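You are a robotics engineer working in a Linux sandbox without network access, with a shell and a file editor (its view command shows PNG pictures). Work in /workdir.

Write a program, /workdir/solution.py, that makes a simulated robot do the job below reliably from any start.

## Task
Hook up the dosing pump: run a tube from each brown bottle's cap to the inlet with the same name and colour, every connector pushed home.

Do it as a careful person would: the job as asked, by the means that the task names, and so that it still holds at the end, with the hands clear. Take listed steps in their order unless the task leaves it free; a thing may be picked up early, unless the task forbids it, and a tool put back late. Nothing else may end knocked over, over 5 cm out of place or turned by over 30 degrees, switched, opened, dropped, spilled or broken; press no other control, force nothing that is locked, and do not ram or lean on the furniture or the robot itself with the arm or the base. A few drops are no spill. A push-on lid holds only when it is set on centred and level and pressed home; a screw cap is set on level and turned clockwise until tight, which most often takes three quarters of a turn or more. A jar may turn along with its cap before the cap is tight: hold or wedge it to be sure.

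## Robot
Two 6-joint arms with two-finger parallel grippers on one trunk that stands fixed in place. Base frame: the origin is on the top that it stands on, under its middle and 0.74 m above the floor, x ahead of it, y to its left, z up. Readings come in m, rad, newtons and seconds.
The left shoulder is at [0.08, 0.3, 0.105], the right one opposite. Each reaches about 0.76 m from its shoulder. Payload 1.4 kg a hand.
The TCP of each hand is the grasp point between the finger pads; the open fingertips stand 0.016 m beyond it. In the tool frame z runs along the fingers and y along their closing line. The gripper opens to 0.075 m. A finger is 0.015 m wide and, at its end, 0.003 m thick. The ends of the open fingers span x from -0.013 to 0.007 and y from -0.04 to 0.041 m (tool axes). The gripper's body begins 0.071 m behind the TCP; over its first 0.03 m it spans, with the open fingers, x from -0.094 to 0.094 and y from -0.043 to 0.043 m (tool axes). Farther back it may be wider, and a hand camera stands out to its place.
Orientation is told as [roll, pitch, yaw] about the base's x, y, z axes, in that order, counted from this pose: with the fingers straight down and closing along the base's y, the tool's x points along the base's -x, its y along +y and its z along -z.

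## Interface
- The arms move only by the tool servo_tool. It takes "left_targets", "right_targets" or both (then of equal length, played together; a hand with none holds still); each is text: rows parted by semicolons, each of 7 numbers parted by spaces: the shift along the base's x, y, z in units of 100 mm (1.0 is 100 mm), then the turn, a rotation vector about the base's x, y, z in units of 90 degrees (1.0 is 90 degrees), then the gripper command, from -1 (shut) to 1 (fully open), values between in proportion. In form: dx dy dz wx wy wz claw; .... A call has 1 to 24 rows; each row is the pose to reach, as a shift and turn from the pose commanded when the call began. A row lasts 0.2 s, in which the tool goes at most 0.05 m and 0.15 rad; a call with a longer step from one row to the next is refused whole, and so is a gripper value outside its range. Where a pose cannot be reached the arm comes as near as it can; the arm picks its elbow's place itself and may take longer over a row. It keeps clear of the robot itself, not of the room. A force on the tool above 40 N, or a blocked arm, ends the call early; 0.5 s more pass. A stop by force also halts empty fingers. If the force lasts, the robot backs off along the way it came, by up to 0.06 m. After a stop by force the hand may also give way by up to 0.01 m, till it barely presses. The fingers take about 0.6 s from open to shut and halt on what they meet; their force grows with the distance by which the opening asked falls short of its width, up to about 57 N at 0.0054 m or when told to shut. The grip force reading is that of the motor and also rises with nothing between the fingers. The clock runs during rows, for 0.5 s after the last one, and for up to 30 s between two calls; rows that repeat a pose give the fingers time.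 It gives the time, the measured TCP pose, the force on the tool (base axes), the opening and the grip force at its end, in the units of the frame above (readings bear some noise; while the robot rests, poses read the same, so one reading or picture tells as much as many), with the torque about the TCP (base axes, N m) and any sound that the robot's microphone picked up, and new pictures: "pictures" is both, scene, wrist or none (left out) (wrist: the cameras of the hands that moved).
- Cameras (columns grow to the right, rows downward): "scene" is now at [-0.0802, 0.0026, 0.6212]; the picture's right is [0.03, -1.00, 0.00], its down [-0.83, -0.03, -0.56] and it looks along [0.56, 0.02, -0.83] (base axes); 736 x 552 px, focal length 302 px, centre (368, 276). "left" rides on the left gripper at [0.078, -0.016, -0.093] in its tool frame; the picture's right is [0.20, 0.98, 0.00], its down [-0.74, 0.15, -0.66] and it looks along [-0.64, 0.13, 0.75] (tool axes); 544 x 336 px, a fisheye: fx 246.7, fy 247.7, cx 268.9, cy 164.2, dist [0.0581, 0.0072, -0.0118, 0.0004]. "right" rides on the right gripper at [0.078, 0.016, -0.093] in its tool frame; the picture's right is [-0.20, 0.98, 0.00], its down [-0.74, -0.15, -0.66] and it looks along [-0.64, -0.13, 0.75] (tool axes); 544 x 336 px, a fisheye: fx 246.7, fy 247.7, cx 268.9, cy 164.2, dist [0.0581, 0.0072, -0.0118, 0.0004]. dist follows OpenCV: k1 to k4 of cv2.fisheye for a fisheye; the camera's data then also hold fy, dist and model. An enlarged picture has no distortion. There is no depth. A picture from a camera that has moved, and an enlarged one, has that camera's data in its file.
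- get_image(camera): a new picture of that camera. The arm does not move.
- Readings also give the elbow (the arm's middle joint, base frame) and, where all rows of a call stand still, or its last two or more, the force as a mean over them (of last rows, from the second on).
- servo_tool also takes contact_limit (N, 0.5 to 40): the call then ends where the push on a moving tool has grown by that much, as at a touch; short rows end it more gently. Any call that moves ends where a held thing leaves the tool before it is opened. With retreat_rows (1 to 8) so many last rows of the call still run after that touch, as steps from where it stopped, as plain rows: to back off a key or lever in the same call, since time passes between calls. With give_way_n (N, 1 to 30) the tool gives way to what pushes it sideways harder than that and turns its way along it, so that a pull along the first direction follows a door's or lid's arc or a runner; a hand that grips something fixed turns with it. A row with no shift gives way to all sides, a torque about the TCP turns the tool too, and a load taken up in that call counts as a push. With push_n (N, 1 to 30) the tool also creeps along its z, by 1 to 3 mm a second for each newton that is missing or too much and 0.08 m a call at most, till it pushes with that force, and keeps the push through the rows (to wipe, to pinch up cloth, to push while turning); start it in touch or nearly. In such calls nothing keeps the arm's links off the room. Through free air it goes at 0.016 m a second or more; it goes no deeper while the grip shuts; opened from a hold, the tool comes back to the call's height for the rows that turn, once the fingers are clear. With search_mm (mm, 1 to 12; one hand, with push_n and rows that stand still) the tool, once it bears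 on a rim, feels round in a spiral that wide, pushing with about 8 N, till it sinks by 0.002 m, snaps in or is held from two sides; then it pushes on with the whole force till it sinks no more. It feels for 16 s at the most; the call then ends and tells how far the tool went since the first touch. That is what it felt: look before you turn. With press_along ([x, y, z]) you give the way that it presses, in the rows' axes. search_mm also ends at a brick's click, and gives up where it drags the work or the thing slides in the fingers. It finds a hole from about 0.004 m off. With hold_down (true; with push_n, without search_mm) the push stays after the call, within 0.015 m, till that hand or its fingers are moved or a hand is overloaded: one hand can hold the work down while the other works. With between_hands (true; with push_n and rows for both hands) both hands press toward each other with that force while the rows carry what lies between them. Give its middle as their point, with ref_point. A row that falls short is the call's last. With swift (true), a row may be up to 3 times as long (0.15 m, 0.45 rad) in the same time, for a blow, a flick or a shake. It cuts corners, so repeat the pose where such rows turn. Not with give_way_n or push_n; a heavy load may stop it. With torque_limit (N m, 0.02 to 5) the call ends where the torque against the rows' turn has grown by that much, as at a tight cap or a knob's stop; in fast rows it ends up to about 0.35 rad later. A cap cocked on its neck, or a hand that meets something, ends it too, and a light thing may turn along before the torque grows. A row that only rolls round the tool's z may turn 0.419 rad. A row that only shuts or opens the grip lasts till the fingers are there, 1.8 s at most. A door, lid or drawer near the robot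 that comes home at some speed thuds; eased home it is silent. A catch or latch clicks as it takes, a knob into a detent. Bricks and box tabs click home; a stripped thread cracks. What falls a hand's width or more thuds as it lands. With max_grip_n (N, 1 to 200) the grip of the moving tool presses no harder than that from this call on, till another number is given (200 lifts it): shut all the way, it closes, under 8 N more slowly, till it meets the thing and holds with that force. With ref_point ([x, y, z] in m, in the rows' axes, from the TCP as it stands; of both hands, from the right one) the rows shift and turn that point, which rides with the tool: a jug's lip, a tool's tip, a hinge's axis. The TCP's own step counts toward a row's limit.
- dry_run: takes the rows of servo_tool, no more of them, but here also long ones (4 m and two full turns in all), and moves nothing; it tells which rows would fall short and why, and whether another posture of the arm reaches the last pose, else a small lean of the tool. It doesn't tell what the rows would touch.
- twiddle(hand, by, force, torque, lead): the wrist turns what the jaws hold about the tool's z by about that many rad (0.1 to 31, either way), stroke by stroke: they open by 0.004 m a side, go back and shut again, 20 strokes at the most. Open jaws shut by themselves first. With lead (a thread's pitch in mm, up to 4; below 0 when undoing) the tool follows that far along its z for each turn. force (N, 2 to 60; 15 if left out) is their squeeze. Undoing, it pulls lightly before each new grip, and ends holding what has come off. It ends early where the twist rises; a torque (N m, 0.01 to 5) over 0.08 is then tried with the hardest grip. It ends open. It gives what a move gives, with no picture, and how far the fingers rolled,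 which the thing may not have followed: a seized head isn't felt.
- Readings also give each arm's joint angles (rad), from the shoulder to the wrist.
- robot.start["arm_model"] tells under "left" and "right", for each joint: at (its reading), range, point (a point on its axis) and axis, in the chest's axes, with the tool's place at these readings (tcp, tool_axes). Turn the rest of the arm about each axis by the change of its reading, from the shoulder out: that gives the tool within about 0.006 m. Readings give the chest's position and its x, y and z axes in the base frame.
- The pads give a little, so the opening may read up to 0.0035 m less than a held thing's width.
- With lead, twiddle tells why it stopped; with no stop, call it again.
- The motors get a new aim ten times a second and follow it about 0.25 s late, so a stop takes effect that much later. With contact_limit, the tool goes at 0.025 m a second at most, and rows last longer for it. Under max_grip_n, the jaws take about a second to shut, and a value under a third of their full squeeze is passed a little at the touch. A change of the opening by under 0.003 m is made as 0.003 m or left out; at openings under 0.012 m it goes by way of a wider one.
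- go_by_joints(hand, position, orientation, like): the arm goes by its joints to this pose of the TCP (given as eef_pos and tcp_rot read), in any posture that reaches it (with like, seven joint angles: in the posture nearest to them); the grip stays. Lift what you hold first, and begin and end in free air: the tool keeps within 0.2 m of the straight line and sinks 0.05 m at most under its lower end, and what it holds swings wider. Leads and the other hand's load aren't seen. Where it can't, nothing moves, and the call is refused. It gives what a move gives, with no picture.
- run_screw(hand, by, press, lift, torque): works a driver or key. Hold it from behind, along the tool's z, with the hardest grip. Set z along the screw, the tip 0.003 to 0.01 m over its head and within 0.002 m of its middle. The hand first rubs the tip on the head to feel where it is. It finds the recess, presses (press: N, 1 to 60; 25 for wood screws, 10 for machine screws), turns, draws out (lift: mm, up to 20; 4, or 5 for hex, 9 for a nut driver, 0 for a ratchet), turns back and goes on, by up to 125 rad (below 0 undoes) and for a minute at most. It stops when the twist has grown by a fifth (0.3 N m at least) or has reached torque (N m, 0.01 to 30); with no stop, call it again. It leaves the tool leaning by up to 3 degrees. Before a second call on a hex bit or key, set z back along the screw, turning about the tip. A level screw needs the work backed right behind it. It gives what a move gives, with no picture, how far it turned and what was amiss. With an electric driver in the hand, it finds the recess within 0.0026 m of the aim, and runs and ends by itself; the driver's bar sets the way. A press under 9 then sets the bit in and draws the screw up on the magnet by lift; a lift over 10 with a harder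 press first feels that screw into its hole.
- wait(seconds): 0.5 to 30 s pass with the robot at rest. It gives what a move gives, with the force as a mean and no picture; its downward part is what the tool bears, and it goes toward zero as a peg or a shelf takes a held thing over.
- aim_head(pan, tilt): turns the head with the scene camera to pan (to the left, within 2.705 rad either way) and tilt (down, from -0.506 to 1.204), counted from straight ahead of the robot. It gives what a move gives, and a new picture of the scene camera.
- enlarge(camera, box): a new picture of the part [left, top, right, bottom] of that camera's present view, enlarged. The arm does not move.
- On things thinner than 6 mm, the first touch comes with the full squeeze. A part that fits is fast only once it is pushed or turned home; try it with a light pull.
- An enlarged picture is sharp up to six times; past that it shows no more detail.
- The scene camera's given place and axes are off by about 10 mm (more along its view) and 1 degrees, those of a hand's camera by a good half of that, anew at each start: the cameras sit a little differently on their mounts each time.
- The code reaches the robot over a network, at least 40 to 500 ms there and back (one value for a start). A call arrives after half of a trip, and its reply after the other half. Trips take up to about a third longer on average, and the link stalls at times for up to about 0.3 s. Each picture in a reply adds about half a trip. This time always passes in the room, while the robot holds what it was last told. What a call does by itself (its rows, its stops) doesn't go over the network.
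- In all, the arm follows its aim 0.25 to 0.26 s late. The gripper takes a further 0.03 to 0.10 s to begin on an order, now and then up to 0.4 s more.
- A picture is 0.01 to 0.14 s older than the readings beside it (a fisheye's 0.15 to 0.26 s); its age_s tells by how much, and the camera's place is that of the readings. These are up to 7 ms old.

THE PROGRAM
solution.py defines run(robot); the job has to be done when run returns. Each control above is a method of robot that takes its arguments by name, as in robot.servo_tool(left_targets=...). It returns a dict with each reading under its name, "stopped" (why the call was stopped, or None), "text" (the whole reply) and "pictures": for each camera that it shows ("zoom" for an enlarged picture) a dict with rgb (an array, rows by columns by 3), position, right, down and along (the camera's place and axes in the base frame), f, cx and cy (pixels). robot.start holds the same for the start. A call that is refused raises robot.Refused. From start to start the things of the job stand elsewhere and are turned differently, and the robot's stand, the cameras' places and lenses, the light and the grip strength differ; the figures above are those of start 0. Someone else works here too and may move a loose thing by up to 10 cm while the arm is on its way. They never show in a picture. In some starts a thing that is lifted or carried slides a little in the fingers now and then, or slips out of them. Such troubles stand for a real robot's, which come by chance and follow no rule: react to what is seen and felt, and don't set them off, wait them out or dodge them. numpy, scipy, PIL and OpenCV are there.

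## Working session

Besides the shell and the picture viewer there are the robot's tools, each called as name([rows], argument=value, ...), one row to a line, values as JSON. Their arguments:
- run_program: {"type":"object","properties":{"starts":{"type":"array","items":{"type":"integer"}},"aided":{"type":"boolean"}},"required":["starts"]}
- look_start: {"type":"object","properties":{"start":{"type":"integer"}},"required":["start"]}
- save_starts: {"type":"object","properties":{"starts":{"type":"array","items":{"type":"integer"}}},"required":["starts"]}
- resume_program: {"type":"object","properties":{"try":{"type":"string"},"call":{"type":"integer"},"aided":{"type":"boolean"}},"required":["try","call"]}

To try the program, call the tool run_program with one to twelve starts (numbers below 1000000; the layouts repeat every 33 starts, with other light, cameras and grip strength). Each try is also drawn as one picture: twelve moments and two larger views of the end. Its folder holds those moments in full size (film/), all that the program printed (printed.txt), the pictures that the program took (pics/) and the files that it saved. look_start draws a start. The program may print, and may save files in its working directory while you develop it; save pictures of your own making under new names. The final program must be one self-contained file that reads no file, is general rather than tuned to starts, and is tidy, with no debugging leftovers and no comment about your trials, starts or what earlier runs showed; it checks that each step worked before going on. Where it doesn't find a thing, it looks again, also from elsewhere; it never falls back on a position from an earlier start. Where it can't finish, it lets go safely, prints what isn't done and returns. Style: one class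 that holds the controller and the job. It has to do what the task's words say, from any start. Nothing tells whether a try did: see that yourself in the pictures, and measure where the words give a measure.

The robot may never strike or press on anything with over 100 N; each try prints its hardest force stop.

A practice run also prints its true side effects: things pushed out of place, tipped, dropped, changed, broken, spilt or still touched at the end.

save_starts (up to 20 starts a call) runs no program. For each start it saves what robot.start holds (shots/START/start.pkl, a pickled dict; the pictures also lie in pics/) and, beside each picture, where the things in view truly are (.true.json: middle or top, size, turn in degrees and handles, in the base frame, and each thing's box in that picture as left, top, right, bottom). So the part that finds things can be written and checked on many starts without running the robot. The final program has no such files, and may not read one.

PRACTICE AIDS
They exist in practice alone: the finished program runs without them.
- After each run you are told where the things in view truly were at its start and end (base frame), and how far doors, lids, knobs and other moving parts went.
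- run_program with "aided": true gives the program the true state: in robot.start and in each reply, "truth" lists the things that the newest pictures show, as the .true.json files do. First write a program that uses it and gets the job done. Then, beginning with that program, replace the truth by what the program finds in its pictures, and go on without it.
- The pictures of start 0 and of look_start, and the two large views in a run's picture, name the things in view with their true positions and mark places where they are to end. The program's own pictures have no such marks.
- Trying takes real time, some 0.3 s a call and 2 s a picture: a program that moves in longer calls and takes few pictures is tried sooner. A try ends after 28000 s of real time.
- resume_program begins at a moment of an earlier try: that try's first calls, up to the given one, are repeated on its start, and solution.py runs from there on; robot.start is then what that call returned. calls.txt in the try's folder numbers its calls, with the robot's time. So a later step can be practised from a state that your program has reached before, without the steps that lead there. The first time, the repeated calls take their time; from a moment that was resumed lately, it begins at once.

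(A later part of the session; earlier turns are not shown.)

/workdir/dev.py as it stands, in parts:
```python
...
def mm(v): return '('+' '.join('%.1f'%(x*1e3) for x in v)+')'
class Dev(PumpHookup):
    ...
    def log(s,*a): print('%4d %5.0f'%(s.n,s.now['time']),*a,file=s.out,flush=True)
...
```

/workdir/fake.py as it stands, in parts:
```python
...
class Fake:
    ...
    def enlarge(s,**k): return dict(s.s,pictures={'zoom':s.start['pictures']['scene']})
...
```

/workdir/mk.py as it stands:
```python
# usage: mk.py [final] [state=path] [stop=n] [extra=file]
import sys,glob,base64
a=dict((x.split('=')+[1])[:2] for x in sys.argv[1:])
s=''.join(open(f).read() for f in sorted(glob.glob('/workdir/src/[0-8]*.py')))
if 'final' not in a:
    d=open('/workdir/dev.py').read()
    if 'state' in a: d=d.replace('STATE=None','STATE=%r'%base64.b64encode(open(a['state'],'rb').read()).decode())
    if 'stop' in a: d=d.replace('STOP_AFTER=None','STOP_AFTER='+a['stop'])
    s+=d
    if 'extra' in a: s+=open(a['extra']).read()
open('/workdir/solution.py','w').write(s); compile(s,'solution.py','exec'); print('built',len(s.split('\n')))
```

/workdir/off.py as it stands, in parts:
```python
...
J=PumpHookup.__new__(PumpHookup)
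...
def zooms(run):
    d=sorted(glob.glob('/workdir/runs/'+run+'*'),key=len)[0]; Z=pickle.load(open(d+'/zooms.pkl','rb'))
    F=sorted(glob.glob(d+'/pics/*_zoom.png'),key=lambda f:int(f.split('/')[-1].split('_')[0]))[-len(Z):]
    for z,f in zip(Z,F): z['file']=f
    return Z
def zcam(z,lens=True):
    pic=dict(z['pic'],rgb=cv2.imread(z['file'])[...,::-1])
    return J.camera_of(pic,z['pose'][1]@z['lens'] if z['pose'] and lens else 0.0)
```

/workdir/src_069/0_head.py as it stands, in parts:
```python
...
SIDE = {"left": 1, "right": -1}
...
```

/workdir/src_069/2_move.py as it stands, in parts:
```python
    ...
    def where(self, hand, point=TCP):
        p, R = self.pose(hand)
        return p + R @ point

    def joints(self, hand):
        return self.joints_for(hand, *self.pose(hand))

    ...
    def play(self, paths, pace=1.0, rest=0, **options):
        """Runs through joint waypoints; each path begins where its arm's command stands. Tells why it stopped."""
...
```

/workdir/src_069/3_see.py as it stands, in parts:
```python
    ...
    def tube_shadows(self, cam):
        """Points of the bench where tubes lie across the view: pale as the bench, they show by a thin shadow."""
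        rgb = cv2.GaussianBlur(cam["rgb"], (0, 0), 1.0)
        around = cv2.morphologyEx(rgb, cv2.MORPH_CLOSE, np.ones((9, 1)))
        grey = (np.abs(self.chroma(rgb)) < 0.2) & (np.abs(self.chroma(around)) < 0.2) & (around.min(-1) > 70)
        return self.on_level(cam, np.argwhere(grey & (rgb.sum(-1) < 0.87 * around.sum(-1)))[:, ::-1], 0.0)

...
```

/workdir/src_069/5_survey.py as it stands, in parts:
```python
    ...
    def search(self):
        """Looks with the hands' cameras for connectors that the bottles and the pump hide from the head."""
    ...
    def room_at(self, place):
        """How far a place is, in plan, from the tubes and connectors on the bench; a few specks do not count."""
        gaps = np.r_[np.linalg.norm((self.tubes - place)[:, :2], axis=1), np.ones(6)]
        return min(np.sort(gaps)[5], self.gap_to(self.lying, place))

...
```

View /workdir/v/a.png

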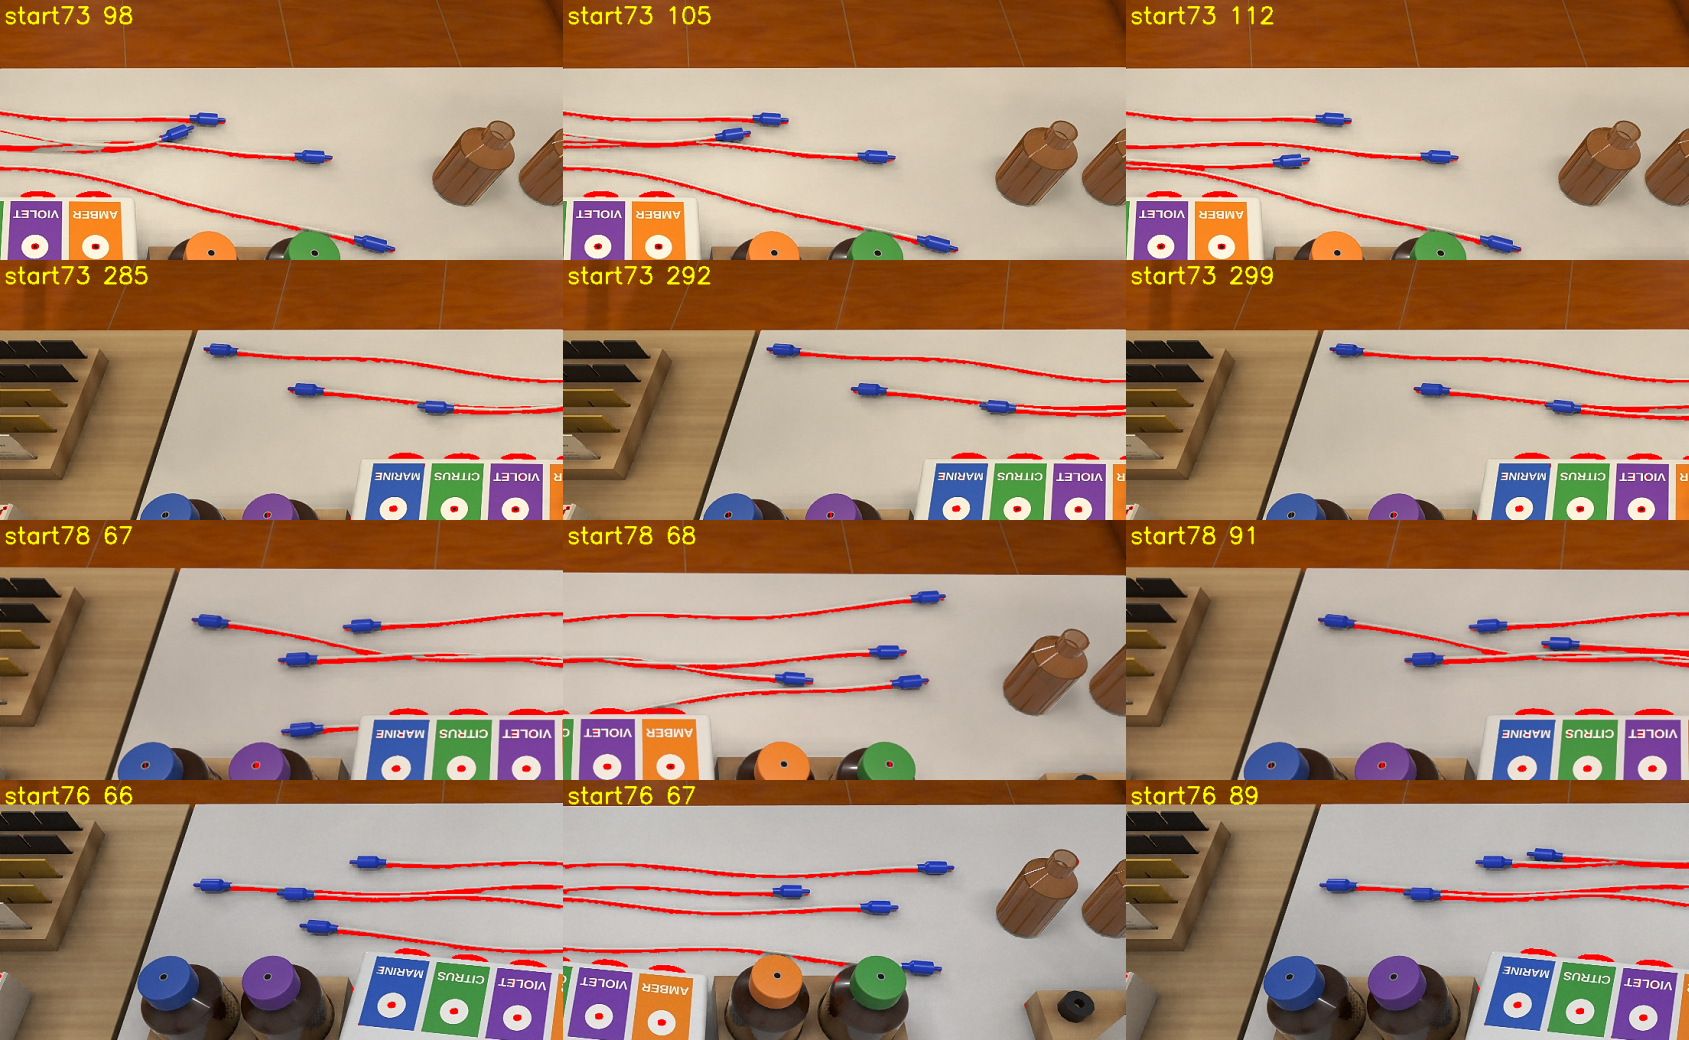

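```bash
cd /workdir && awk '$1>=284 && $1<=307' runs/069_start73/log.txt | cut -c1-200; python3 - <<'E'
from off import *
Z=[z for z in zooms('069_start73') if z['n']==285]
cam=zcam(Z[0]); J.tubes=J.tube_shadows(cam); J.lying=[]
T=J.tubes[np.abs(J.tubes[:,1]-0.12)<0.002]; print(np.unique((T[:,0]*1e3).round()))
print([(x,round(J.room_at(np.array([x*1e-3,0.12,0]))*1e3)) for x in range(316,377,10)])
E
```

```text
 284   423 lay_out right (356.7 120.0)
 285   423 survey *(329.5 99.0)86/1.0/r8 (350.1 227.1)83/0.9/r40 (399.3 321.7)82/0.9/r89 (316.5 -247.1)-92/1.0/r83 (361.1 -150.1)-95/1.0/r33
 291   445 lay_out right (335.8 120.0)
 292   445 survey *(330.0 100.0)85/1.0/r7 (350.1 227.1)83/1.0/r40 (399.3 321.7)82/0.9/r90 (316.5 -247.1)-92/1.0/r83 (361.1 -150.1)-95/1.0/r33
 298   466 lay_out right (326.5 120.0)
 299   466 survey *(330.1 97.5)81/1.0/r7 (350.1 227.1)83/1.0/r40 (399.3 321.7)82/0.9/r90 (316.5 -247.1)-92/1.0/r83 (361.1 -150.1)-95/1.0/r33
 305   489 lay_out right (317.2 120.0)
 306   489 survey *(329.9 94.5)79/1.0/r8 (350.1 227.1)83/0.9/r40 (399.3 321.7)82/0.9/r89 (316.5 -247.1)-92/1.0/r83 (361.1 -150.1)-95/1.0/r33
 306   489 pick left (329.9 94.5 5.8) True score 0.0108 open 0.023 roll 0.00 room 7.8
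[138. 139. 140. 256. 276. 277. 278. 279. 280. 281. 337. 338. 339. 383. 384. 385. 386. 387.]
[(316, 22), (326, 12), (336, 2), (346, 7), (356, 17), (366, 17), (376, 7)]
```

```bash
cd /workdir && ls runs/069_start73/*.pkl | tr '\n' ' '; cat > xl.py <<'E'

_go=Dev.go
def stepwise(s,goals,**k):
    w=[x.name for x in traceback.extract_stack()]
    if w[-2]=='lay_out':
        (hand,path),=goals.items(); q=s.joints(hand); fine=[q]
        for b in path: fine+=list(np.linspace(fine[-1],b,4)[1:])
        for a,b in zip(fine,fine[1:]):
            s.play({hand:[a,b]},**k)
            z=s.robot.enlarge(camera='scene',box=[130,40,610,400])
            C=[(t['centre'],t['yaw'],t['tilt']) for t in z.get('truth') or [] if 'connector' in t['name'] and -0.2<t['centre'][1]*-SIDE[hand]<0.2 and t['centre'][0]>0.2 and t['centre'][2]<0.2 and min(np.linalg.norm(np.array(t['centre'][:2])-p) for p in s.still)>0.003] if hasattr(s,'still') else []
            if not hasattr(s,'still'): s.still=[np.array(t['centre'][:2]) for t in z['truth'] if 'connector' in t['name']]
            s.log('  watch',mm(s.where(hand)),C)
            cv2.imwrite('w_%04d.jpg'%s.n,np.asarray(z['pictures']['zoom']['rgb'])[...,::-1])
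        return False
    return _go(s,goals,**k)
Dev.go=stepwise
_pk=Dev.pick
def stop(s,*a): raise KeyboardInterrupt
Dev.pick=stop
E
python3 mk.py state=runs/069_start73/state_278.pkl extra=xl.py
```

```text
runs/069_start73/state_131.pkl runs/069_start73/state_155.pkl runs/069_start73/state_180.pkl runs/069_start73/state_223.pkl runs/069_start73/state_261.pkl runs/069_start73/state_277.pkl runs/069_start73/state_327.pkl runs/069_start73/state_350.pkl runs/069_start73/state_375.pkl runs/069_start73/state_425.pkl runs/069_start73/state_467.pkl runs/069_start73/state_485.pkl runs/069_start73/state_513.pkl runs/069_start73/state_536.pkl runs/069_start73/state_562.pkl runs/069_start73/state_595.pkl runs/069_start73/state_634.pkl runs/069_start73/state_653.pkl runs/069_start73/state_687.pkl runs/069_start73/state_70.pkl runs/069_start73/state_712.pkl runs/069_start73/state_738.pkl runs/069_start73/state_782.pkl runs/069_start73/state_90.pkl runs/069_start73/zooms.pkl Traceback (most recent call last):
  File "/workdir/mk.py", line 7, in <module>
    if 'state' in a: d=d.replace('STATE=None','STATE=%r'%base64.b64encode(open(a['state'],'rb').read()).decode())
                                                                          ~~~~^^^^^^^^^^^^^^^^^
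FileNotFoundError: [Errno 2] No such file or directory: 'runs/069_start73/state_278.pkl'
```

```bash
cd /workdir && python3 mk.py state=runs/069_start73/state_277.pkl extra=xl.py
```

```text
built 1546
```

resume_program(try="069_start73", call=277, aided=true)

```text
start 73: the program ran to its end; ended at 554 s after 205 calls; force stops 0; side effects: feed tube a is still touched; picture: runs/070_start73/film.png
truly, at the start (base frame, m): feed tube middle [0.396, 0.099, 0.003]; tube connector middle [0.376, -0.147, 0.006], turned -5.0 degrees; tube connector middle [0.417, 0.345, 0.006], turned 175.0 degrees; feed tube middle [0.278, -0.046, 0.004]; tube connector middle [0.234, -0.287, 0.006], turned -2.0 degrees; tube connector middle [0.334, 0.193, 0.006], turned 168.0 degrees; feed tube middle [0.348, -0.001, 0.003]; tube connector middle [0.33, -0.248, 0.006], turned -4.0 degrees; tube connector middle [0.365, 0.245, 0.006], turned 176.0 degrees; feed tube middle [0.299, 0.078, 0.003]; tube connector middle [0.286, -0.168, 0.006], turned -4.0 degrees; tube connector middle [0.322, 0.322, 0.006], turned 169.0 degrees; catch bottle middle [0.3, -0.383, 0.046], turned 90.0 degrees; catch bottle middle [0.3, -0.467, 0.046], turned 90.0 degrees; marine feed bottle middle [0.175, 0.295, 0.055], turned 90.0 degrees; black divider middle [0.395, 0.525, 0.03], turned 90.0 degrees
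truly, at the end (base frame, m): feed tube middle [0.396, 0.099, 0.003]; tube connector middle [0.376, -0.147, 0.006], turned -5.0 degrees; tube connector middle [0.417, 0.345, 0.006], turned 175.0 degrees; feed tube middle [0.321, -0.124, 0.06]; tube connector middle [0.324, -0.336, 0.158], turned 4.0 degrees; tube connector middle [0.344, 0.106, 0.006], turned 170.0 degrees; feed tube middle [0.348, -0.001, 0.003]; tube connector middle [0.33, -0.248, 0.006], turned -4.0 degrees; tube connector middle [0.365, 0.245, 0.006], turned 176.0 degrees; feed tube middle [0.27, -0.09, 0.133]; tube connector middle [0.175, -0.115, 0.113], turned -69.0 degrees; tube connector middle [0.194, -0.026, 0.086], turned -46.0 degrees; catch bottle middle [0.3, -0.383, 0.046], turned 90.0 degrees; catch bottle middle [0.3, -0.467, 0.046], turned 90.0 degrees; thumb nut middle [0.185, -0.385, 0.033], turned 90.0 degrees; square post middle [0.138, -0.385, 0.091], turned 90.0 degrees
stopped early
```

```bash
cd /workdir && grep "watch\|lay_out" runs/070_start73/log.txt | cut -c1-150 | head -58
```

```text
 280   405   watch (394.3 -265.0 250.4) []
 281   407   watch (405.7 -232.4 285.5) []
 282   408   watch (407.5 -199.1 326.5) [([0.323, 0.101, 0.007], -130.0, 82)]
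 283   409   watch (421.4 -161.8 363.2) [([0.319, 0.103, 0.009], -56.0, 67)]
 284   411   watch (426.3 -125.9 398.1) [([0.321, 0.097, 0.012], -41.0, 54)]
 285   412   watch (424.5 -90.9 437.1) [([0.327, 0.07, 0.016], -35.0, 31)]
 286   413   watch (431.5 -56.7 463.7) [([0.343, 0.029, 0.021], -2.0, 10)]
 287   415   watch (432.3 -24.8 486.8) [([0.356, 0.013, 0.037], 4.0, 2)]
 288   416   watch (425.2 1.8 508.0) [([0.359, 0.024, 0.057], 16.0, 2)]
 289   417   watch (430.2 34.6 503.6) [([0.359, 0.043, 0.053], 18.0, 3)]
 290   418   watch (431.3 67.1 503.8) [([0.359, 0.069, 0.052], 21.0, 4)]
 291   419   watch (428.7 99.9 502.2) [([0.358, 0.097, 0.05], 23.0, 5)]
 293   423   watch (432.8 103.4 475.3) [([0.356, 0.131, 0.022], 16.0, 1)]
 294   424   watch (429.7 99.5 449.2) [([0.353, 0.134, 0.017], 18.0, 18)]
 295   425   watch (427.6 92.4 421.6) [([0.348, 0.134, 0.015], 21.0, 40)]
 296   427   watch (433.2 54.7 393.7) [([0.347, 0.133, 0.012], 15.0, 52)]
 297   428   watch (430.4 16.6 367.6) [([0.344, 0.124, 0.01], -13.0, 75)]
 298   429   watch (422.2 -26.8 341.8) [([0.342, 0.123, 0.007], -29.0, 85)]
 299   431   watch (427.5 -81.8 315.1) [([0.343, 0.123, 0.006], -26.0, 90)]
 300   432   watch (421.3 -134.1 287.5) [([0.343, 0.124, 0.006], -26.0, 90)]
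 301   434   watch (405.2 -182.9 264.7) [([0.343, 0.124, 0.006], -26.0, 90)]
 302   436   watch (399.6 -232.8 221.1) [([0.343, 0.123, 0.006], -26.0, 90)]
 303   438   watch (385.1 -283.4 190.6) [([0.343, 0.124, 0.006], -26.0, 90)]
 304   440   watch (363.9 -330.0 171.7) [([0.343, 0.107, 0.007], 3.0, 94)]
 304   440 lay_out right (356.7 120.0)
 307   444   watch (375.6 -266.4 248.7) [([0.343, 0.107, 0.006], 174.0, 92)]
 308   445   watch (384.9 -231.3 283.1) [([0.343, 0.107, 0.006], 174.0, 91)]
 309   446   watch (386.1 -197.4 321.9) [([0.343, 0.107, 0.006], 174.0, 92)]
 310   448   watch (400.6 -160.4 359.5) [([0.34, 0.107, 0.009], -115.0, 72)]
 311   449   watch (405.4 -122.9 391.4) [([0.337, 0.108, 0.01], -46.0, 61)]
 312   450   watch (402.4 -88.1 430.2) [([0.336, 0.094, 0.015], -36.0, 39)]
 313   452   watch (410.5 -52.0 457.5) [([0.337, 0.064, 0.017], -24.0, 19)]
 314   453   watch (411.1 -21.6 482.2) [([0.341, 0.035, 0.032], 2.0, 5)]
 315   454   watch (404.2 3.0 504.2) [([0.341, 0.033, 0.052], 14.0, 1)]
 316   455   watch (408.7 37.8 497.8) [([0.34, 0.048, 0.046], 16.0, 2)]
 317   456   watch (409.1 70.5 496.9) [([0.339, 0.072, 0.044], 19.0, 5)]
 318   457   watch (407.3 104.8 496.9) [([0.338, 0.101, 0.044], 20.0, 4)]
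 320   461   watch (410.2 106.2 472.3) [([0.335, 0.138, 0.018], 13.0, 2)]
 321   462   watch (407.6 99.8 449.1) [([0.329, 0.14, 0.017], 16.0, 20)]
 322   463   watch (405.4 93.1 423.6) [([0.323, 0.14, 0.014], 19.0, 41)]
 323   465   watch (411.9 57.3 396.7) [([0.32, 0.138, 0.012], 13.0, 53)]
 324   466   watch (411.9 18.1 368.4) [([0.32, 0.133, 0.009], -24.0, 64)]
 325   467   watch (401.4 -25.1 345.2) [([0.325, 0.134, 0.01], -33.0, 62)]
 326   469   watch (406.1 -79.0 316.2) [([0.333, 0.139, 0.008], -47.0, 71)]
 327   470   watch (398.5 -131.7 290.0) [([0.338, 0.14, 0.006], -36.0, 90)]
 328   472   watch (383.7 -183.0 264.7) [([0.343, 0.145, 0.006], -35.0, 90)]
 329   473   watch (378.5 -235.2 219.3) [([0.346, 0.147, 0.006], -36.0, 90)]
 330   475   watch (363.4 -285.9 189.1) [([0.347, 0.139, 0.007], 160.0, 93)]
 331   477   watch (342.5 -332.0 172.9) [([0.343, 0.108, 0.006], 174.0, 91)]
 331   477 lay_out right (335.9 120.0)
 334   481   watch (367.4 -266.0 247.5) [([0.344, 0.108, 0.006], 175.0, 91)]
 335   483   watch (375.5 -232.8 283.1) [([0.344, 0.108, 0.006], 175.0, 91)]
 336   484   watch (376.6 -197.5 322.7) [([0.344, 0.108, 0.006], 175.0, 91)]
 337   485   watch (389.6 -160.7 357.2) [([0.341, 0.1, 0.008], -148.0, 77)]
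 338   486   watch (395.3 -120.8 391.3) [([0.335, 0.103, 0.009], -53.0, 63)]
 339   488   watch (390.5 -86.2 432.3) [([0.334, 0.093, 0.015], -41.0, 39)]
 340   489   watch (400.5 -51.0 457.1) [([0.333, 0.069, 0.017], -27.0, 20)]
 341   490   watch (401.5 -20.2 481.7) [([0.334, 0.039, 0.031], -2.0, 6)]
```

```bash
cd /workdir && awk '$1>=352 && $1<=378' runs/069_start71/log.txt | cut -c1-150; echo; awk '$1>=338 && $1<=363' runs/069_start72/log.txt | cut -c1-150; grep -h "closing\|->" runs/069_start71/log.txt | sed -n 5,8p;  grep -h "closing\|->" runs/069_start72/log.txt | sed -n 5,8p; echo; awk '$1>=465 && $1<=521' runs/069_start76/log.txt | cut -c1-170; awk '$1>=925 && $1<=959' runs/069_start76/log.txt | cut -c1-170
```

```text
 354   542     bear_down False from (-1.0 -0.5 44.7) to (8.5 -0.3 -0.1) F [-0.4  0.   2.2]
 362   552     felt 5 from (512.2 305.3 1.8) to (499.6 305.4 2.1) level -16.5 F [ 3.2 -0.3 -0.3]
 363   553     rocked 62 (13.9 0.0 1.5) F [ 1.2 -0.8 -0.1] w 0.0113
 364   554     rocked 55 (11.5 0.0 -0.3) F [ 1.9  0.4 -0.2] w 0.0111
 365   555     rocked 51 (10.0 0.0 -0.1) F [ 1.9 -1.  -1.1] w 0.0111
 366   556     rocked 50 (9.5 0.0 0.9) F [ 4.9 -0.1 -0.4] w 0.0111
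 367   557     rocked 47 (8.3 0.0 1.6) F [ 4.8 -0.1 -1.5] w 0.0111
 368   558     rocked 45 (7.6 0.0 1.4) F [ 5.9 -0.3 -1.2] w 0.0111
 369   559     rocked 42 (6.4 0.0 2.1) F [ 6.6 -0.5 -1.7] w 0.0111
 370   560     rocked 40 (5.5 0.0 2.3) F [ 5.9 -0.4 -2.3] w 0.0111
 371   561     rocked 40 (5.4 0.0 2.3) F [ 6.9 -1.  -2.1] w 0.0111
 372   562     rocked 40 (5.2 0.0 2.6) F [ 9.2  0.7 -2.2] w 0.0111
 373   563     rocked 39 (5.0 0.0 1.9) F [ 6.7 -1.5 -3.1] w 0.0111
 374   564     rocked 38 (4.8 0.0 2.3) F [ 8.5 -0.3 -3.6] w 0.0111
 375   565     rocked 36 (4.1 0.0 2.9) F [ 7.3 -0.9 -1.2] w 0.0111
 376   567 STOP stopped in row 2 (left hand): the held thing left the tool; the commanded pose is now the measured one
 377   569 SAY the left hand has lost its connector
 377   569 --- step 12

 344   503     felt 5 from (463.2 306.2 2.8) to (449.2 305.0 3.3) level -16.9 F [ 3.4 -0.1  0.3]
 345   504     rocked 62 (14.0 0.0 3.1) F [ 2.7 -0.2  0.4] w 0.011
 346   506     rocked 62 (13.7 0.0 2.8) F [ 1.9 -0.7 -1.3] w 0.011
 347   508     rocked 61 (13.4 0.0 2.7) F [ 3.   1.  -0.5] w 0.011
 348   509     rocked 57 (12.1 0.0 2.2) F [2.5 0.2 0. ] w 0.011
 349   510     rocked 48 (9.0 0.0 -0.3) F [ 3.   0.3 -0.2] w 0.011
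 350   512     rocked 43 (6.9 0.0 -0.1) F [ 4.5 -1.1  0.1] w 0.0112
 351   513     rocked 41 (6.1 0.0 -0.2) F [ 5.7  0.6 -1. ] w 0.0112
 352   514     rocked 39 (5.4 0.0 -0.2) F [ 6.3 -1.  -1.9] w 0.0112
 353   515     rocked 37 (4.4 0.0 1.6) F [ 7.6 -0.4 -2.7] w 0.0112
 354   516     rocked 37 (4.1 0.0 1.6) F [ 8.5 -1.  -2.5] w 0.0112
 355   517     rocked 35 (3.3 0.0 2.3) F [ 8.7 -0.5 -2.3] w 0.0112
 356   518     rocked 34 (3.1 0.0 2.4) F [ 9.5 -0.4 -3.2] w 0.0112
 357   519     rocked 34 (2.9 0.0 2.4) F [10.2 -0.1 -2.6] w 0.0112
 358   520     rocked 33 (2.7 0.0 2.3) F [ 9.5 -0.2 -3.9] w 0.011
 359   521     rocked 33 (2.5 0.0 2.2) F [ 8.7  0.2 -4. ] w 0.011
 360   522     rocked 32 (2.3 0.0 2.2) F [ 9.8  0.5 -4.2] w 0.011
 361   524 STOP stopped in row 2 (left hand): the held thing left the tool; the commanded pose is now the measured one
 362   525 SAY the left hand has lost its connector
 362   525 --- step 10
 277   402   closing; apex off (0.4 0.1 -0.6) z -1.1 F [-1.2  0.4  1.1]
 281   407   -> True w 0.0105
 310   470   closing; apex off (0.6 -2.1 -0.8) z 1.1 F [0.  0.2 0.6]
 314   476   -> True w 0.0108
 265   378   closing; apex off (-1.1 0.2 -1.0) z -6.5 F [-0.6 -0.6  0.9]
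 269   383   -> True w 0.0102
 294   428   closing; apex off (3.4 -4.0 -1.2) z -1.2 F [ 0.8 -1.8  2. ]
 298   433   -> True w 0.0102

 471   800    FORCE [ 0.7 -0.7  7.9] [0.6 0.7 0.1] ['insert', 'set_on', 'set_on']
 488   819     set_on True 26 -0.5,1.2,2 -0.6,0.8,2 -0.9,0.1,2 0.2,0.2,2 4.1,-1.9,2 3.4,-1.3,0 3.2,-1.7,0 2.8,-1.8,0 -1.3,0.5,1 -1.2,1.0,1 -8.5,4.0,2 -7.4,3.4,3 -3.5,1.5,
 488   819     on hole (-0.6 0.6 -0.6) F [ 1.4 -0.2  0.7]
 489   820     press 6 tip (0.4 -0.5 -0.3) F [-0.7 -0.1  7.8] rot [-0.3 -0.7 -0.2]
 490   822     press 11 tip (0.0 -0.2 -0.5) F [-1.3  0.7  9.7] rot [-0.3 -0.5 -0. ]
 491   824     press 15 tip (-0.5 0.1 -0.8) F [ 0.7 -0.3 14.4] rot [0.1 0.3 0. ]
 492   825     press 18 tip (-0.4 -0.5 -1.0) F [ 1.9  0.1 19.2] rot [-0.   0.3 -0.1]
 493   827     press 11 tip (0.6 0.2 -0.5) F [-1.8  0.4 11.3] rot [ 0.2 -0.3  0.3]
 494   828     press 3 tip (0.2 0.2 -0.2) F [-0.1  0.1  2.8] rot [ 0.1 -0.3  0.1]
 498   832   sight left cap guess (228.6 221.9 106.0) ('(0.1 -0.0 0.5)', [0.7, -3.1])
 498   832     tip-hole (-0.3 0.9 5.6) true (226.0 216.0 129.0) yaw -69.0 tilt 4
 515   852     set_on True 17 1.4,-0.2,4 -0.3,0.4,3 -0.6,1.0,4 -0.3,1.0,4 -0.2,0.8,2 -0.3,0.5,1 0.2,-0.1,2 1.9,-1.2,1 1.1,-0.5,-0 1.1,-1.1,-1 1.2,-0.7,-1 -3.2,1.8,1 -1.7,
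 515   852     on hole (-0.3 0.3 -0.4) F [-0.1 -0.8  0.7]
 516   853     press 6 tip (-0.8 -1.1 -1.2) F [-0.4  1.1  5.4] rot [-0.3  0.1  0.1]
 517   855     press 11 tip (-1.0 -0.1 -1.4) F [ 0.3 -0.9 10.9] rot [-0.1  0.1  0.1]
 518   856     press 15 tip (-1.0 -1.4 -1.7) F [ 1.1  0.1 16.8] rot [-0.3  0.1 -0. ]
 519   857     press 18 tip (-0.4 -1.4 -1.6) F [-1.   1.4 18.2] rot [-0.2 -0.1 -0. ]
 520   859     press 10 tip (-0.6 -0.1 -1.3) F [ 1.4 -1.2  7.3] rot [ 0.2 -0.   0. ]
 521   861     press 1 tip (1.9 -1.1 -0.9) F [0.3 0.2 1.6] rot [-0.  -0.6  0. ]
 521   861   insert False
 925  1493     press 18 tip (-3.9 3.4 -4.0) F [ 1.2  1.1 16.7] rot [-0.1  0.6  0.1]
 926  1495     press 21 tip (-2.8 1.7 -6.2) F [-0.9  1.  19.4] rot [-0.7 -0.1  0. ]
 927  1496     press 24 tip (-5.4 2.5 -9.5) F [ 0.3  0.4 27.2] rot [-0.6  0.2 -0. ]
 928  1498     press 27 tip (-4.4 3.0 -9.6) F [-0.6 -0.3 26.4] rot [-0.1 -0.  -0.1]
 929  1499     press 24 tip (-4.2 3.1 -7.0) F [-0.5 -0.7 25.6] rot [-0.9 -1.  -0.3]
 930  1500     press 24 tip (-4.1 2.7 -6.4) F [-0.6 -1.6 23.6] rot [-0.3 -0.2 -0.3]
 931  1503     press 24 tip (-6.0 2.0 -6.4) F [ 1.3  1.2 22. ] rot [3.2 1.3 0.4]
 932  1504     press 24 tip (-4.7 2.1 -6.9) F [-0.2  0.1 23.9] rot [ 1.1 -0.   0.6]
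 933  1506     press 24 tip (-3.4 1.4 -7.1) F [ 0.6  3.6 25.1] rot [-1.6 -2.5 -0.2]
 934  1508     press 24 tip (-4.4 5.6 -6.9) F [ 0.  -3.3 24.5] rot [ 0.7 -0.2 -1.4]
 935  1510     press 24 tip (-3.8 2.8 -6.3) F [ 0.7  1.  23.7] rot [-0.4  2.9  0.3]
 936  1512     press 24 tip (-2.6 4.1 -5.9) F [-2.  -0.8 22.8] rot [0.1 0.2 0.7]
 937  1514     press 30 tip (-5.1 2.0 -11.9) F [ 0.5 -0.3 28.6] rot [-1.  -1.1  0.1]
 938  1516 STOP stopped in row 4 (right hand): the arm was blocked; the commanded pose is now the measured one
 938  1516     press 33 tip (1.8 10.3 -0.9) F [0.5 1.5 1.7] rot [ 2.1 -2.1 -0.7]
 944  1522   sight right inlet guess (212.4 133.5 88.2) ('(2.1 -0.6 0.9)', [-2.7, -1.8])
 944  1522     tip-hole (-2.0 0.4 3.0) true (214.0 124.0 98.0) yaw -57.0 tilt 3
 953  1532     set_on True 9 0.3,1.2,7 -0.7,-0.2,7 -0.6,-0.1,6 0.5,-0.3,5 0.3,0.8,5 0.9,0.2,1 1.2,0.6,0 -0.3,0.2,1 0.0,0.2,0
 953  1532     on hole (0.0 0.2 -0.7) F [0.2 2.1 0.7]
 954  1534     press 6 tip (-1.8 1.3 -2.9) F [-1.6 -0.6  5.6] rot [ 0.3  0.3 -0.1]
 955  1536     press 11 tip (-4.6 1.5 -5.7) F [ 1.7 -1.2 10. ] rot [ 0.1  0.8 -0.1]
 956  1537     press 15 tip (-4.0 -1.2 -7.5) F [-0.7  0.9 14.3] rot [-0.7  0.9 -0.1]
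 957  1539    TXT heard: snap
 957  1539     press 18 tip (-6.0 -0.2 -11.7) F [ 1.6  0.8 17.6] rot [-0.4  0.9  0.1]
 958  1541     press 10 tip (-1.9 0.7 -10.2) F [-1.7  0.1  9.3] rot [ 0.4 -0.7 -0.6]
 959  1543     press 1 tip (-3.0 1.9 -8.6) F [ 0.7 -1.2  2.7] rot [ 0.8 -0.8 -0.4]
 959  1543   insert True
```

```bash
cd /workdir && python3 ie.py 5 300 069_start76:613,819,821,861 069_start78:240,242 069_start67:811 069_start70:244 069_start71:812,359 | cut -c1-200; cat src/4_see2.py
```

```text
    [ 4.5  1.8 14.1] 4.3 0.0 38.0
    [ 2.4  2.5 15.2] 33.6 0.2 109.0
    [10.1 -0.2 12.9] 31.8 -0.1 86.0
    [ 4.6  1.4 14.5] 61.8 -0.1 124.0
    [ 4.1  1.5 14.5] 61.8 -0.1 123.0
    [ 8.4  0.9 14.8] -1.3 0.1 80.0
    [ 8.  -0.2 12.5] 30.4 -0.2 88.0
    [ 8.  -0.2 12.5] 30.4 -0.2 88.0
    [ 7.1  0.6 13.7] 45.1 0.1 74.0
    [ 4.6  1.3 14.5] 60.1 -0.0 95.0
    [ 9.2  0.8 14.6] -0.8 0.1 83.0
    [ 8.4 -0.2 13.2] 28.7 -0.2 90.0
    [ 8.4 -0.2 13.2] 28.7 -0.2 90.0
    [ 4.8  1.4 14.8] 60.1 -0.1 107.0
    [ 4.3  1.4 14.8] 59.9 -0.1 107.0
    [10.6  0.7 14.7] 0.1 0.1 85.0
    [ 1.7  2.3 15. ] 39.2 0.2 124.0
    [ 9.6 -0.3 13.7] 28.7 -0.1 81.0
    [ 3.6  1.5 14.1] 60.6 -0.0 120.0
    [ 3.4  1.5 13.9] 59.7 -0.0 121.0
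069_start76 861 [ 1.7  2.3 15. ] 39.2 0.5
    [ 7.3  1.  14.1] -4.5 0.1 120.0
    [ 5.2  1.6 15.1] 29.0 0.0 124.0
    [ 5.2  1.6 15.1] 29.0 0.0 124.0
    [ 5.2  1.6 15.1] 29.1 0.0 124.0
    [ 7.4  0.1 14.3] 59.5 -0.0 165.0
    [ 5.2 -1.9 13.8] -5.3 0.1 122.0
    [ 3.9 -1.7 14.7] 10.1 -0.1 82.0
    [ 5.1 -0.  14.4] 58.5 0.1 201.0
    [ 5.1 -0.  14.3] 58.5 0.1 202.0
    [ 5.3  0.  14.1] 58.5 0.1 202.0
    [ 1.5 -0.1 14.5] 1.3 0.1 105.0
    [ 0.6 -0.2 14.4] 12.7 -0.0 94.0
    [ 0.5 -0.3 14.4] 13.4 -0.0 94.0
    [ 0.3 -0.7 15. ] 50.1 -0.0 106.0
    [ 1.2 -0.6 14.7] 58.7 -0.1 102.0
    [ 6.6  2.1 14.2] -0.2 -0.1 124.0
    [ 3.8  1.4 14.6] 10.7 -0.2 114.0
    [ 1.1  0.8 15.6] 18.4 0.0 133.0
    [-2.1  0.9 14.3] 39.9 -0.0 111.0
    [ 6.8  1.7 14.6] 63.2 -0.1 162.0
    [ 4.4 -0.8 14.5] 0.7 0.0 91.0
    [ 3.6 -0.9 14.4] 10.5 0.0 103.0
    [ 3.1 -1.  14.4] 17.4 0.0 93.0
    [ 3.6 -1.6 14.5] 51.7 0.0 117.0
    [ 3.  -0.2 14.9] 77.6 0.1 134.0
    # ---------------------------------------------------------------- seeing the hand

    def lens_shift(self, cam, p, R, width):
        """Where the hand's camera truly sits, from where it shows the two open fingertips."""
        place = R.T @ (cam["place"] - p)
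        rgb = cv2.GaussianBlur(cam["rgb"], (0, 0), 1.0)
        grey = rgb.max(-1)
        seen, true = [], []
        for side in (-1, 1):
            corner = np.array([0.006, side * (width / 2 + 0.0015), 0.016])
            xs, ys = np.meshgrid(np.arange(-0.02, 0.016, 1e-4), np.arange(-0.02, 0.02, 2e-4), indexing="ij")
            points = corner + np.stack([xs, ys, 0 * xs], -1)
            patch = self.sample(grey, self.project(cam, p + points @ R.T))
            dark, bright = np.percentile(patch, [3, 70])
            labels = ndimage.label(ndimage.binary_opening(patch < 0.6 * dark + 0.4 * bright, np.ones((3, 3))))[0]
            if bright < 1.6 * dark or not labels[0].any():
                return None
            rows, columns = np.nonzero(labels == np.bincount(labels[0][labels[0] > 0]).argmax())
            top = rows >= rows.max() - 5
            if rows.max() > len(xs) - 3 or np.ptp(columns[top]) > 25:
                return None
            seen.append([points[rows.max(), 0, 0], points[0, columns[top], 1].mean(), corner[2]])
            true.append(corner)
        seen, true = np.array(seen) - place, np.array(true)
        scale = (true[1, 1] - true[0, 1]) / (seen[1, 1] - seen[0, 1])
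        shift = true.mean(0) - scale * seen.mean(0) - place
        return shift if np.linalg.norm(shift) < 0.02 and abs(seen[0, 0] - seen[1, 0]) < 0.003 else None

    def held_connector(self, cam):
        """The middle and the spigot's direction of the connector between the fingers (all in the tool frame)."""
        grip = self.project(cam, np.array([0.003, 0.0, 0.013]))
        blobs = [blob for blob in self.blue_blobs(cam, 100, shadows=False)
                 if len(blob["edge"]) and np.linalg.norm(blob["edge"] - grip, axis=1).min() < 0.08 * cam["f"]]
        if not blobs:
            return None
        edge = np.concatenate([blob["edge"][blob["clean"]] for blob in blobs])
        rays = self.rays(cam, edge)
        x, y, _ = (cam["place"] + rays * (FINGER_CORNER[2] - cam["place"][2]) / rays[:, 2:]).T
        behind_finger = (y * np.sign(cam["place"][1]) > 0.0012) & (x < FINGER_CORNER[0] - 0.001)
        own = (np.abs(y) < 0.009) & (x > -0.02) & ~behind_finger
        if own.sum() < 30:
            return None
        edge = np.repeat(edge[own], np.where(x[own] > x[own].max() - 0.001, 5, 1), 0)

        def inliers(gap, grain):
            return (1 / (1 + (gap / grain) ** 2)).sum()

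        fits = []
        for angle in (0.0, 0.2, 0.4, 0.7, 1.0):
            axis = np.array([np.sin(angle), 0.0, np.cos(angle)])
            starts = (np.array([x, y, 0.0145]) for x in np.arange(-0.009, 0.009, 0.0007) for y in (-0.001, 0, 0.001))
            middle = max(starts, key=lambda c: inliers(self.outline_gap(cam, c, axis, edge), 5e-4))
            fits.append(self.fit_connector(cam, edge, middle, axis,
                                           lambda c, a: [c[1] / 0.002, a[1] / 0.005, (c[2] - 0.0145) / 0.001],
                                           (4e-4, 2e-4, 1e-4)))
        middle, axis, gap = max(fits, key=lambda fit: inliers(fit[2], 1.5e-4))
        close = np.abs(gap) < 0.0002
        to_tip = np.linalg.norm(edge - self.project(cam, middle + SPIGOT_TIP * axis), axis=1) / cam["f"]
        if (close & (to_tip < 0.02)).sum() < 6:
            return None
        return {"middle": middle, "axis": axis, "fit": close.sum() / (np.abs(gap) < 0.0015).sum()}
```

View /workdir/v/a.png

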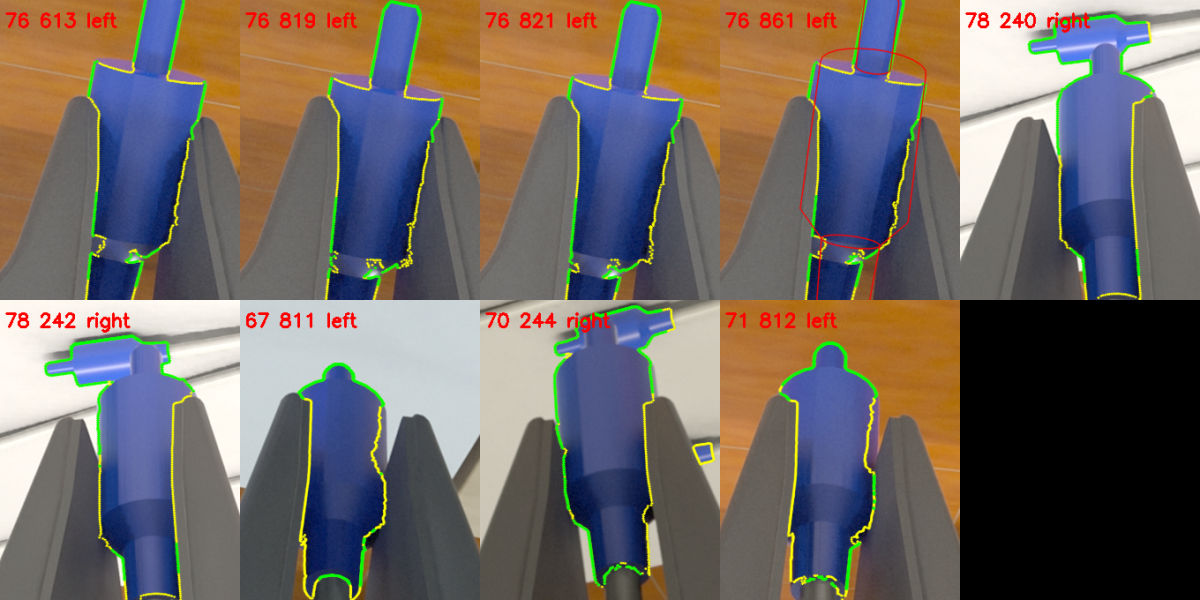

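```bash
cd /workdir && cat > bd.py <<'E'
import re,glob,sys
for f in sorted(glob.glob('runs/%s*/log.txt'%sys.argv[1])):
    L=open(f).read().splitlines(); out={'l':[],'r':[]}
    for i,l in enumerate(L):
        m=re.search(r'(\d+) +\d+ swing (\w)\w+ \S+ \((\S+) (\S+) (\S+)\)',l)
        if m:
            b=next(x for x in L[i:] if 'bear_down' in x); k=re.search(r'(\d+) .*bear_down (\w)\w+ .* to \((\S+) (\S+) (\S+)\) F \[(.*)\]',b)
            e=next((x for x in L[i:i+6] if 'felt' in x or 'not feel' in x),''); e=re.search(r'to \((\S+) ',e)
            out[m[2]].append('%s%.0f/x%.0f/n%d/e%.0f'%('' if k[2]=='T' else '!!',float(k[5])-25,float(k[3]),int(k[1])-int(m[1]),float(e[1])-float(m[3]) if e else 99))
    print(f[9:-8],'L',' '.join(out['l']),'  R',' '.join(out['r']))
E
python3 bd.py 069; python3 bd.py 063
```

```text
start66 L 7/x0/n3/e-1 9/x4/n4/e-3 7/x2/n3/e-2 8/x3/n4/e-1   R 2/x3/n4/e-0 1/x4/n4/e-1 2/x5/n4/e-0 2/x2/n4/e-0
start67 L 3/x5/n4/e-2 2/x6/n4/e-2 4/x5/n4/e-3 3/x4/n4/e-2   R -5/x4/n4/e1 -5/x3/n4/e2 -5/x6/n4/e2 -5/x2/n4/e1
start68 L 8/x-1/n3/e-1 9/x5/n4/e-3 8/x-1/n3/e-3 7/x4/n4/e-2   R 0/x4/n4/e-1 -0/x4/n4/e-0 0/x6/n4/e-0 0/x4/n4/e-1
start69 L -3/x4/n4/e1 -3/x2/n4/e2 -3/x2/n4/e1 -3/x4/n4/e2   R 3/x3/n4/e-2 3/x2/n4/e-2 3/x4/n4/e-2 2/x4/n4/e-1
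start70 L 6/x6/n5/e-1 6/x5/n4/e-1 6/x7/n5/e-1 6/x5/n4/e-1   R 4/x3/n4/e-1 4/x3/n4/e-1 4/x4/n4/e-1 4/x6/n4/e-1
start71 L 5/x0/n4/e-3 !!-25/x8/n9/e-4 5/x5/n4/e-3 6/x3/n4/e-3 6/x4/n4/e-4   R 2/x4/n4/e-2 2/x5/n4/e-2 2/x5/n4/e-2 2/x5/n4/e-1
start72 L 6/x7/n5/e-3 !!-27/x7/n6/e-5 6/x1/n3/e-3 7/x4/n4/e-4 6/x5/n4/e-4   R 2/x3/n4/e-1 3/x4/n4/e-3 2/x6/n4/e-1 4/x3/n4/e-2
start73 L 6/x4/n4/e-2 5/x2/n4/e-1 5/x4/n4/e-1 5/x5/n4/e-1   R -0/x4/n3/e-3 -1/x3/n3/e-2 -1/x4/n4/e-2 -1/x3/n4/e-1
start74 L -3/x2/n3/e-1 -4/x6/n4/e-2 -4/x4/n4/e-2 -3/x4/n3/e-1   R 2/x5/n4/e-2 2/x5/n4/e-2 2/x4/n4/e-2 3/x4/n4/e-2
start76 L 3/x3/n4/e-4 1/x3/n4/e-3 2/x4/n3/e-2 1/x6/n3/e-2   R 4/x3/n4/e-2 4/x2/n4/e-2 4/x4/n4/e-2 4/x3/n4/e-2
start78 L -1/x4/n4/e0 -1/x5/n4/e-0 -1/x4/n4/e0 -0/x3/n4/e-0   R 0/x4/n4/e-1 -0/x4/n4/e-1 1/x4/n4/e-2 -0/x4/n4/e-1
start79 L -4/x5/n4/e2 -4/x4/n4/e2 -4/x1/n3/e2 -4/x3/n4/e3   R 2/x4/n4/e-2 3/x4/n4/e-3 4/x4/n4/e-4 3/x4/n4/e-2
start42 L 3/x0/n3/e-2 3/x4/n4/e-2 2/x3/n3/e0 2/x5/n4/e-0   R 6/x5/n4/e-2 6/x3/n4/e-4 6/x2/n4/e-3 5/x4/n4/e-2
start44 L -0/x5/n4/e0 0/x4/n4/e-1 -2/x7/n3/e1 -1/x4/n4/e0 -1/x3/n4/e1   R 4/x6/n4/e-1 6/x-1/n3/e-3 4/x4/n4/e-3 5/x2/n4/e-1
start56 L -3/x2/n3/e4 -0/x4/n4/e-0 -2/x6/n4/e1 -3/x5/n4/e3   R -2/x4/n4/e-1 -4/x2/n4/e1 -2/x3/n4/e-0 -4/x3/n4/e3
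start57 L -7/x4/n4/e3 -7/x4/n4/e2 -6/x3/n4/e2 -7/x5/n4/e2   R 2/x2/n4/e2 2/x5/n4/e0 2/x3/n4/e0 2/x2/n4/e0
start58 L 3/x1/n4/e-1 3/x5/n4/e-1 2/x3/n4/e1 2/x4/n4/e1   R -5/x2/n4/e3 -6/x4/n3/e4 -5/x5/n5/e3 -6/x5/n4/e4 -4/x3/n3/e1
start59 L 3/x2/n3/e-2 2/x2/n4/e-1 2/x3/n3/e-1 3/x3/n4/e-1   R 3/x8/n5/e-2 0/x2/n3/e-1 1/x3/n4/e-0 2/x7/n5/e-2
start60 L 10/x4/n6/e-3 9/x1/n4/e-4 10/x5/n4/e-4 7/x5/n5/e-2   R -4/x3/n4/e2 -4/x4/n4/e0 -4/x5/n4/e2 -4/x-2/n4/e-0
start61 L 1/x3/n4/e-1 2/x6/n4/e-1 1/x4/n4/e-1 1/x5/n4/e-1 0/x2/n4/e1 3/x4/n3/e-2 2/x3/n4/e-1 1/x4/n4/e0   R 2/x3/n4/e1 4/x2/n4/e-2 1/x2/n4/e1 2/x3/n4/e-1 1/x2/n4/e2
start62 L 0/x4/n4/e-1 0/x4/n4/e-0 -0/x2/n4/e-0 2/x5/n4/e-2   R -6/x2/n4/e2 -6/x4/n4/e1 -6/x2/n4/e2 -6/x2/n3/e2
start63 L 8/x3/n4/e-2 8/x3/n4/e-2 8/x5/n4/e-2 8/x3/n4/e-3   R -3/x2/n4/e1 -2/x2/n3/e-2 -3/x3/n4/e-0 -2/x4/n4/e-1 -5/x2/n4/e4
start64 L 0/x1/n3/e0 -1/x3/n4/e-1 0/x2/n3/e0 1/x4/n3/e-0 1/x5/n4/e-1   R 1/x1/n4/e-2 0/x2/n4/e-1 0/x8/n4/e-1 1/x5/n4/e-1
start65 L -0/x4/n4/e-0 1/x2/n3/e-2 0/x5/n4/e-0 1/x4/n4/e-2   R 5/x3/n4/e-2 4/x4/n4/e-2 5/x4/n4/e-2 5/x4/n4/e-2
```

```bash
cd /workdir && awk '$1>=895 && $1<=925' runs/069_start76/log.txt | cut -c1-330; awk '$1>=446 && $1<=488' runs/069_start76/log.txt | cut -c1-400
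```

```text
 895  1456   sight right inlet guess (212.2 132.6 90.0) ('(1.0 1.2 -0.9)', [-2.5, -1.6])
 903  1465   sight right inlet guess (212.2 133.2 88.9) ('(2.3 -0.1 -0.0)', [-2.6, -1.7])
 903  1465     tip-hole (6.6 1.3 7.9) true (222.0 125.0 104.0) yaw -57.0 tilt 2
 905  1468     bear_down True from (-1.3 -0.1 17.9) to (-0.2 1.0 8.7) F [0.  0.7 4. ]
 906  1468   sight right inlet guess (214.2 132.9 89.2) ('(0.3 0.1 -1.4)', [-2.5, -1.6])
 906  1468   aligned; tip moved (0.3 0.1 -0.5) tip-hole (6.9 2.3 0.4) q [ 1.28  0.61  1.05  1.25 -0.37  1.07] true (223.0 126.0 95.0) yaw -57.0 tilt 2
 912  1475   sight right inlet guess (214.5 133.0 87.9) ('(-1.9 0.7 0.3)', [-2.6, -1.6])
 912  1475     tip-hole (1.6 -1.0 3.6) true (217.0 123.0 99.0) yaw -57.0 tilt 3
 921  1485     set_on True 9 0.9,-0.2,0 -1.3,1.2,1 -0.3,0.8,1 0.3,0.1,1 0.6,-0.4,1 -0.5,-0.4,1 -0.2,-1.2,2 -0.6,-0.7,3 -0.1,0.0,1
 921  1485     on hole (-0.1 0.0 0.9) F [0.3 2.3 0.7]
 922  1487     press 6 tip (-1.4 6.6 -0.8) F [-0.6 -3.1  1.4] rot [ 1.6  0.2 -0.7]
 923  1490     press 11 tip (-2.7 3.0 -3.1) F [ 0.3  3.  12.1] rot [-0.7  1.   0.1]
 924  1491     press 15 tip (-4.5 5.4 -3.3) F [ 0.5 -1.9 15.4] rot [ 0.6  0.8 -0.2]
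 925  1493     press 18 tip (-3.9 3.4 -4.0) F [ 1.2  1.1 16.7] rot [-0.1  0.6  0.1]
 447   774   inspect left True ('(-4.9 0.2 14.8)', 9.3, 0.1, 0.94) w 0.0103
 449   776   sight left cap guess (225.7 221.3 103.2) ('(3.0 2.4 3.0)', [1.1, -2.2])
 451   778   sight left cap guess (229.4 222.2 106.2) ('(-1.3 -0.0 0.4)', [1.4, -2.7])
 454   780   sight left cap guess (228.6 221.2 106.5) ('(-0.0 0.8 -0.6)', [1.3, -3.0])
 454   780     tip-hole (8.1 -0.3 7.2) true (237.0 215.0 126.0) yaw -68.0 tilt 3
 456   784     bear_down True from (0.1 -0.3 17.2) to (2.0 0.2 12.9) F [-0.4 -0.2  5.7]
 457   784   sight left cap guess (228.7 221.6 105.7) ('(-0.3 0.3 -0.5)', [1.2, -2.7])
 457   784   aligned; tip moved (-2.6 0.6 4.1) tip-hole (13.4 0.7 -0.3) q [-0.43 -0.27  1.98  1.31  0.1  -0.42] true (239.0 216.0 122.0) yaw -68.0 tilt 3
 462   789   sight left cap guess (228.5 221.9 105.2) ('(0.1 0.3 0.8)', [0.5, -2.9])
 462   789     tip-hole (-0.7 -0.4 6.4) true (225.0 215.0 129.0) yaw -69.0 tilt 3
 471   800    FORCE [ 0.7 -0.7  7.9] [0.6 0.7 0.1] ['insert', 'set_on', 'set_on']
 488   819     set_on True 26 -0.5,1.2,2 -0.6,0.8,2 -0.9,0.1,2 0.2,0.2,2 4.1,-1.9,2 3.4,-1.3,0 3.2,-1.7,0 2.8,-1.8,0 -1.3,0.5,1 -1.2,1.0,1 -8.5,4.0,2 -7.4,3.4,3 -3.5,1.5,3 -2.5,0.8,3 1.3,-1.4,2 1.1,-0.4,-0 1.0,-0.3,-1 0.9,-0.3,-1 -3.6,2.4,1 -4.7,2.8,2 -4.7,3.0,3 -4.2,2.4,4 -2.7,2.0,4 -0.6,0.6,0
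 488   819     on hole (-0.6 0.6 -0.6) F [ 1.4 -0.2  0.7]
```

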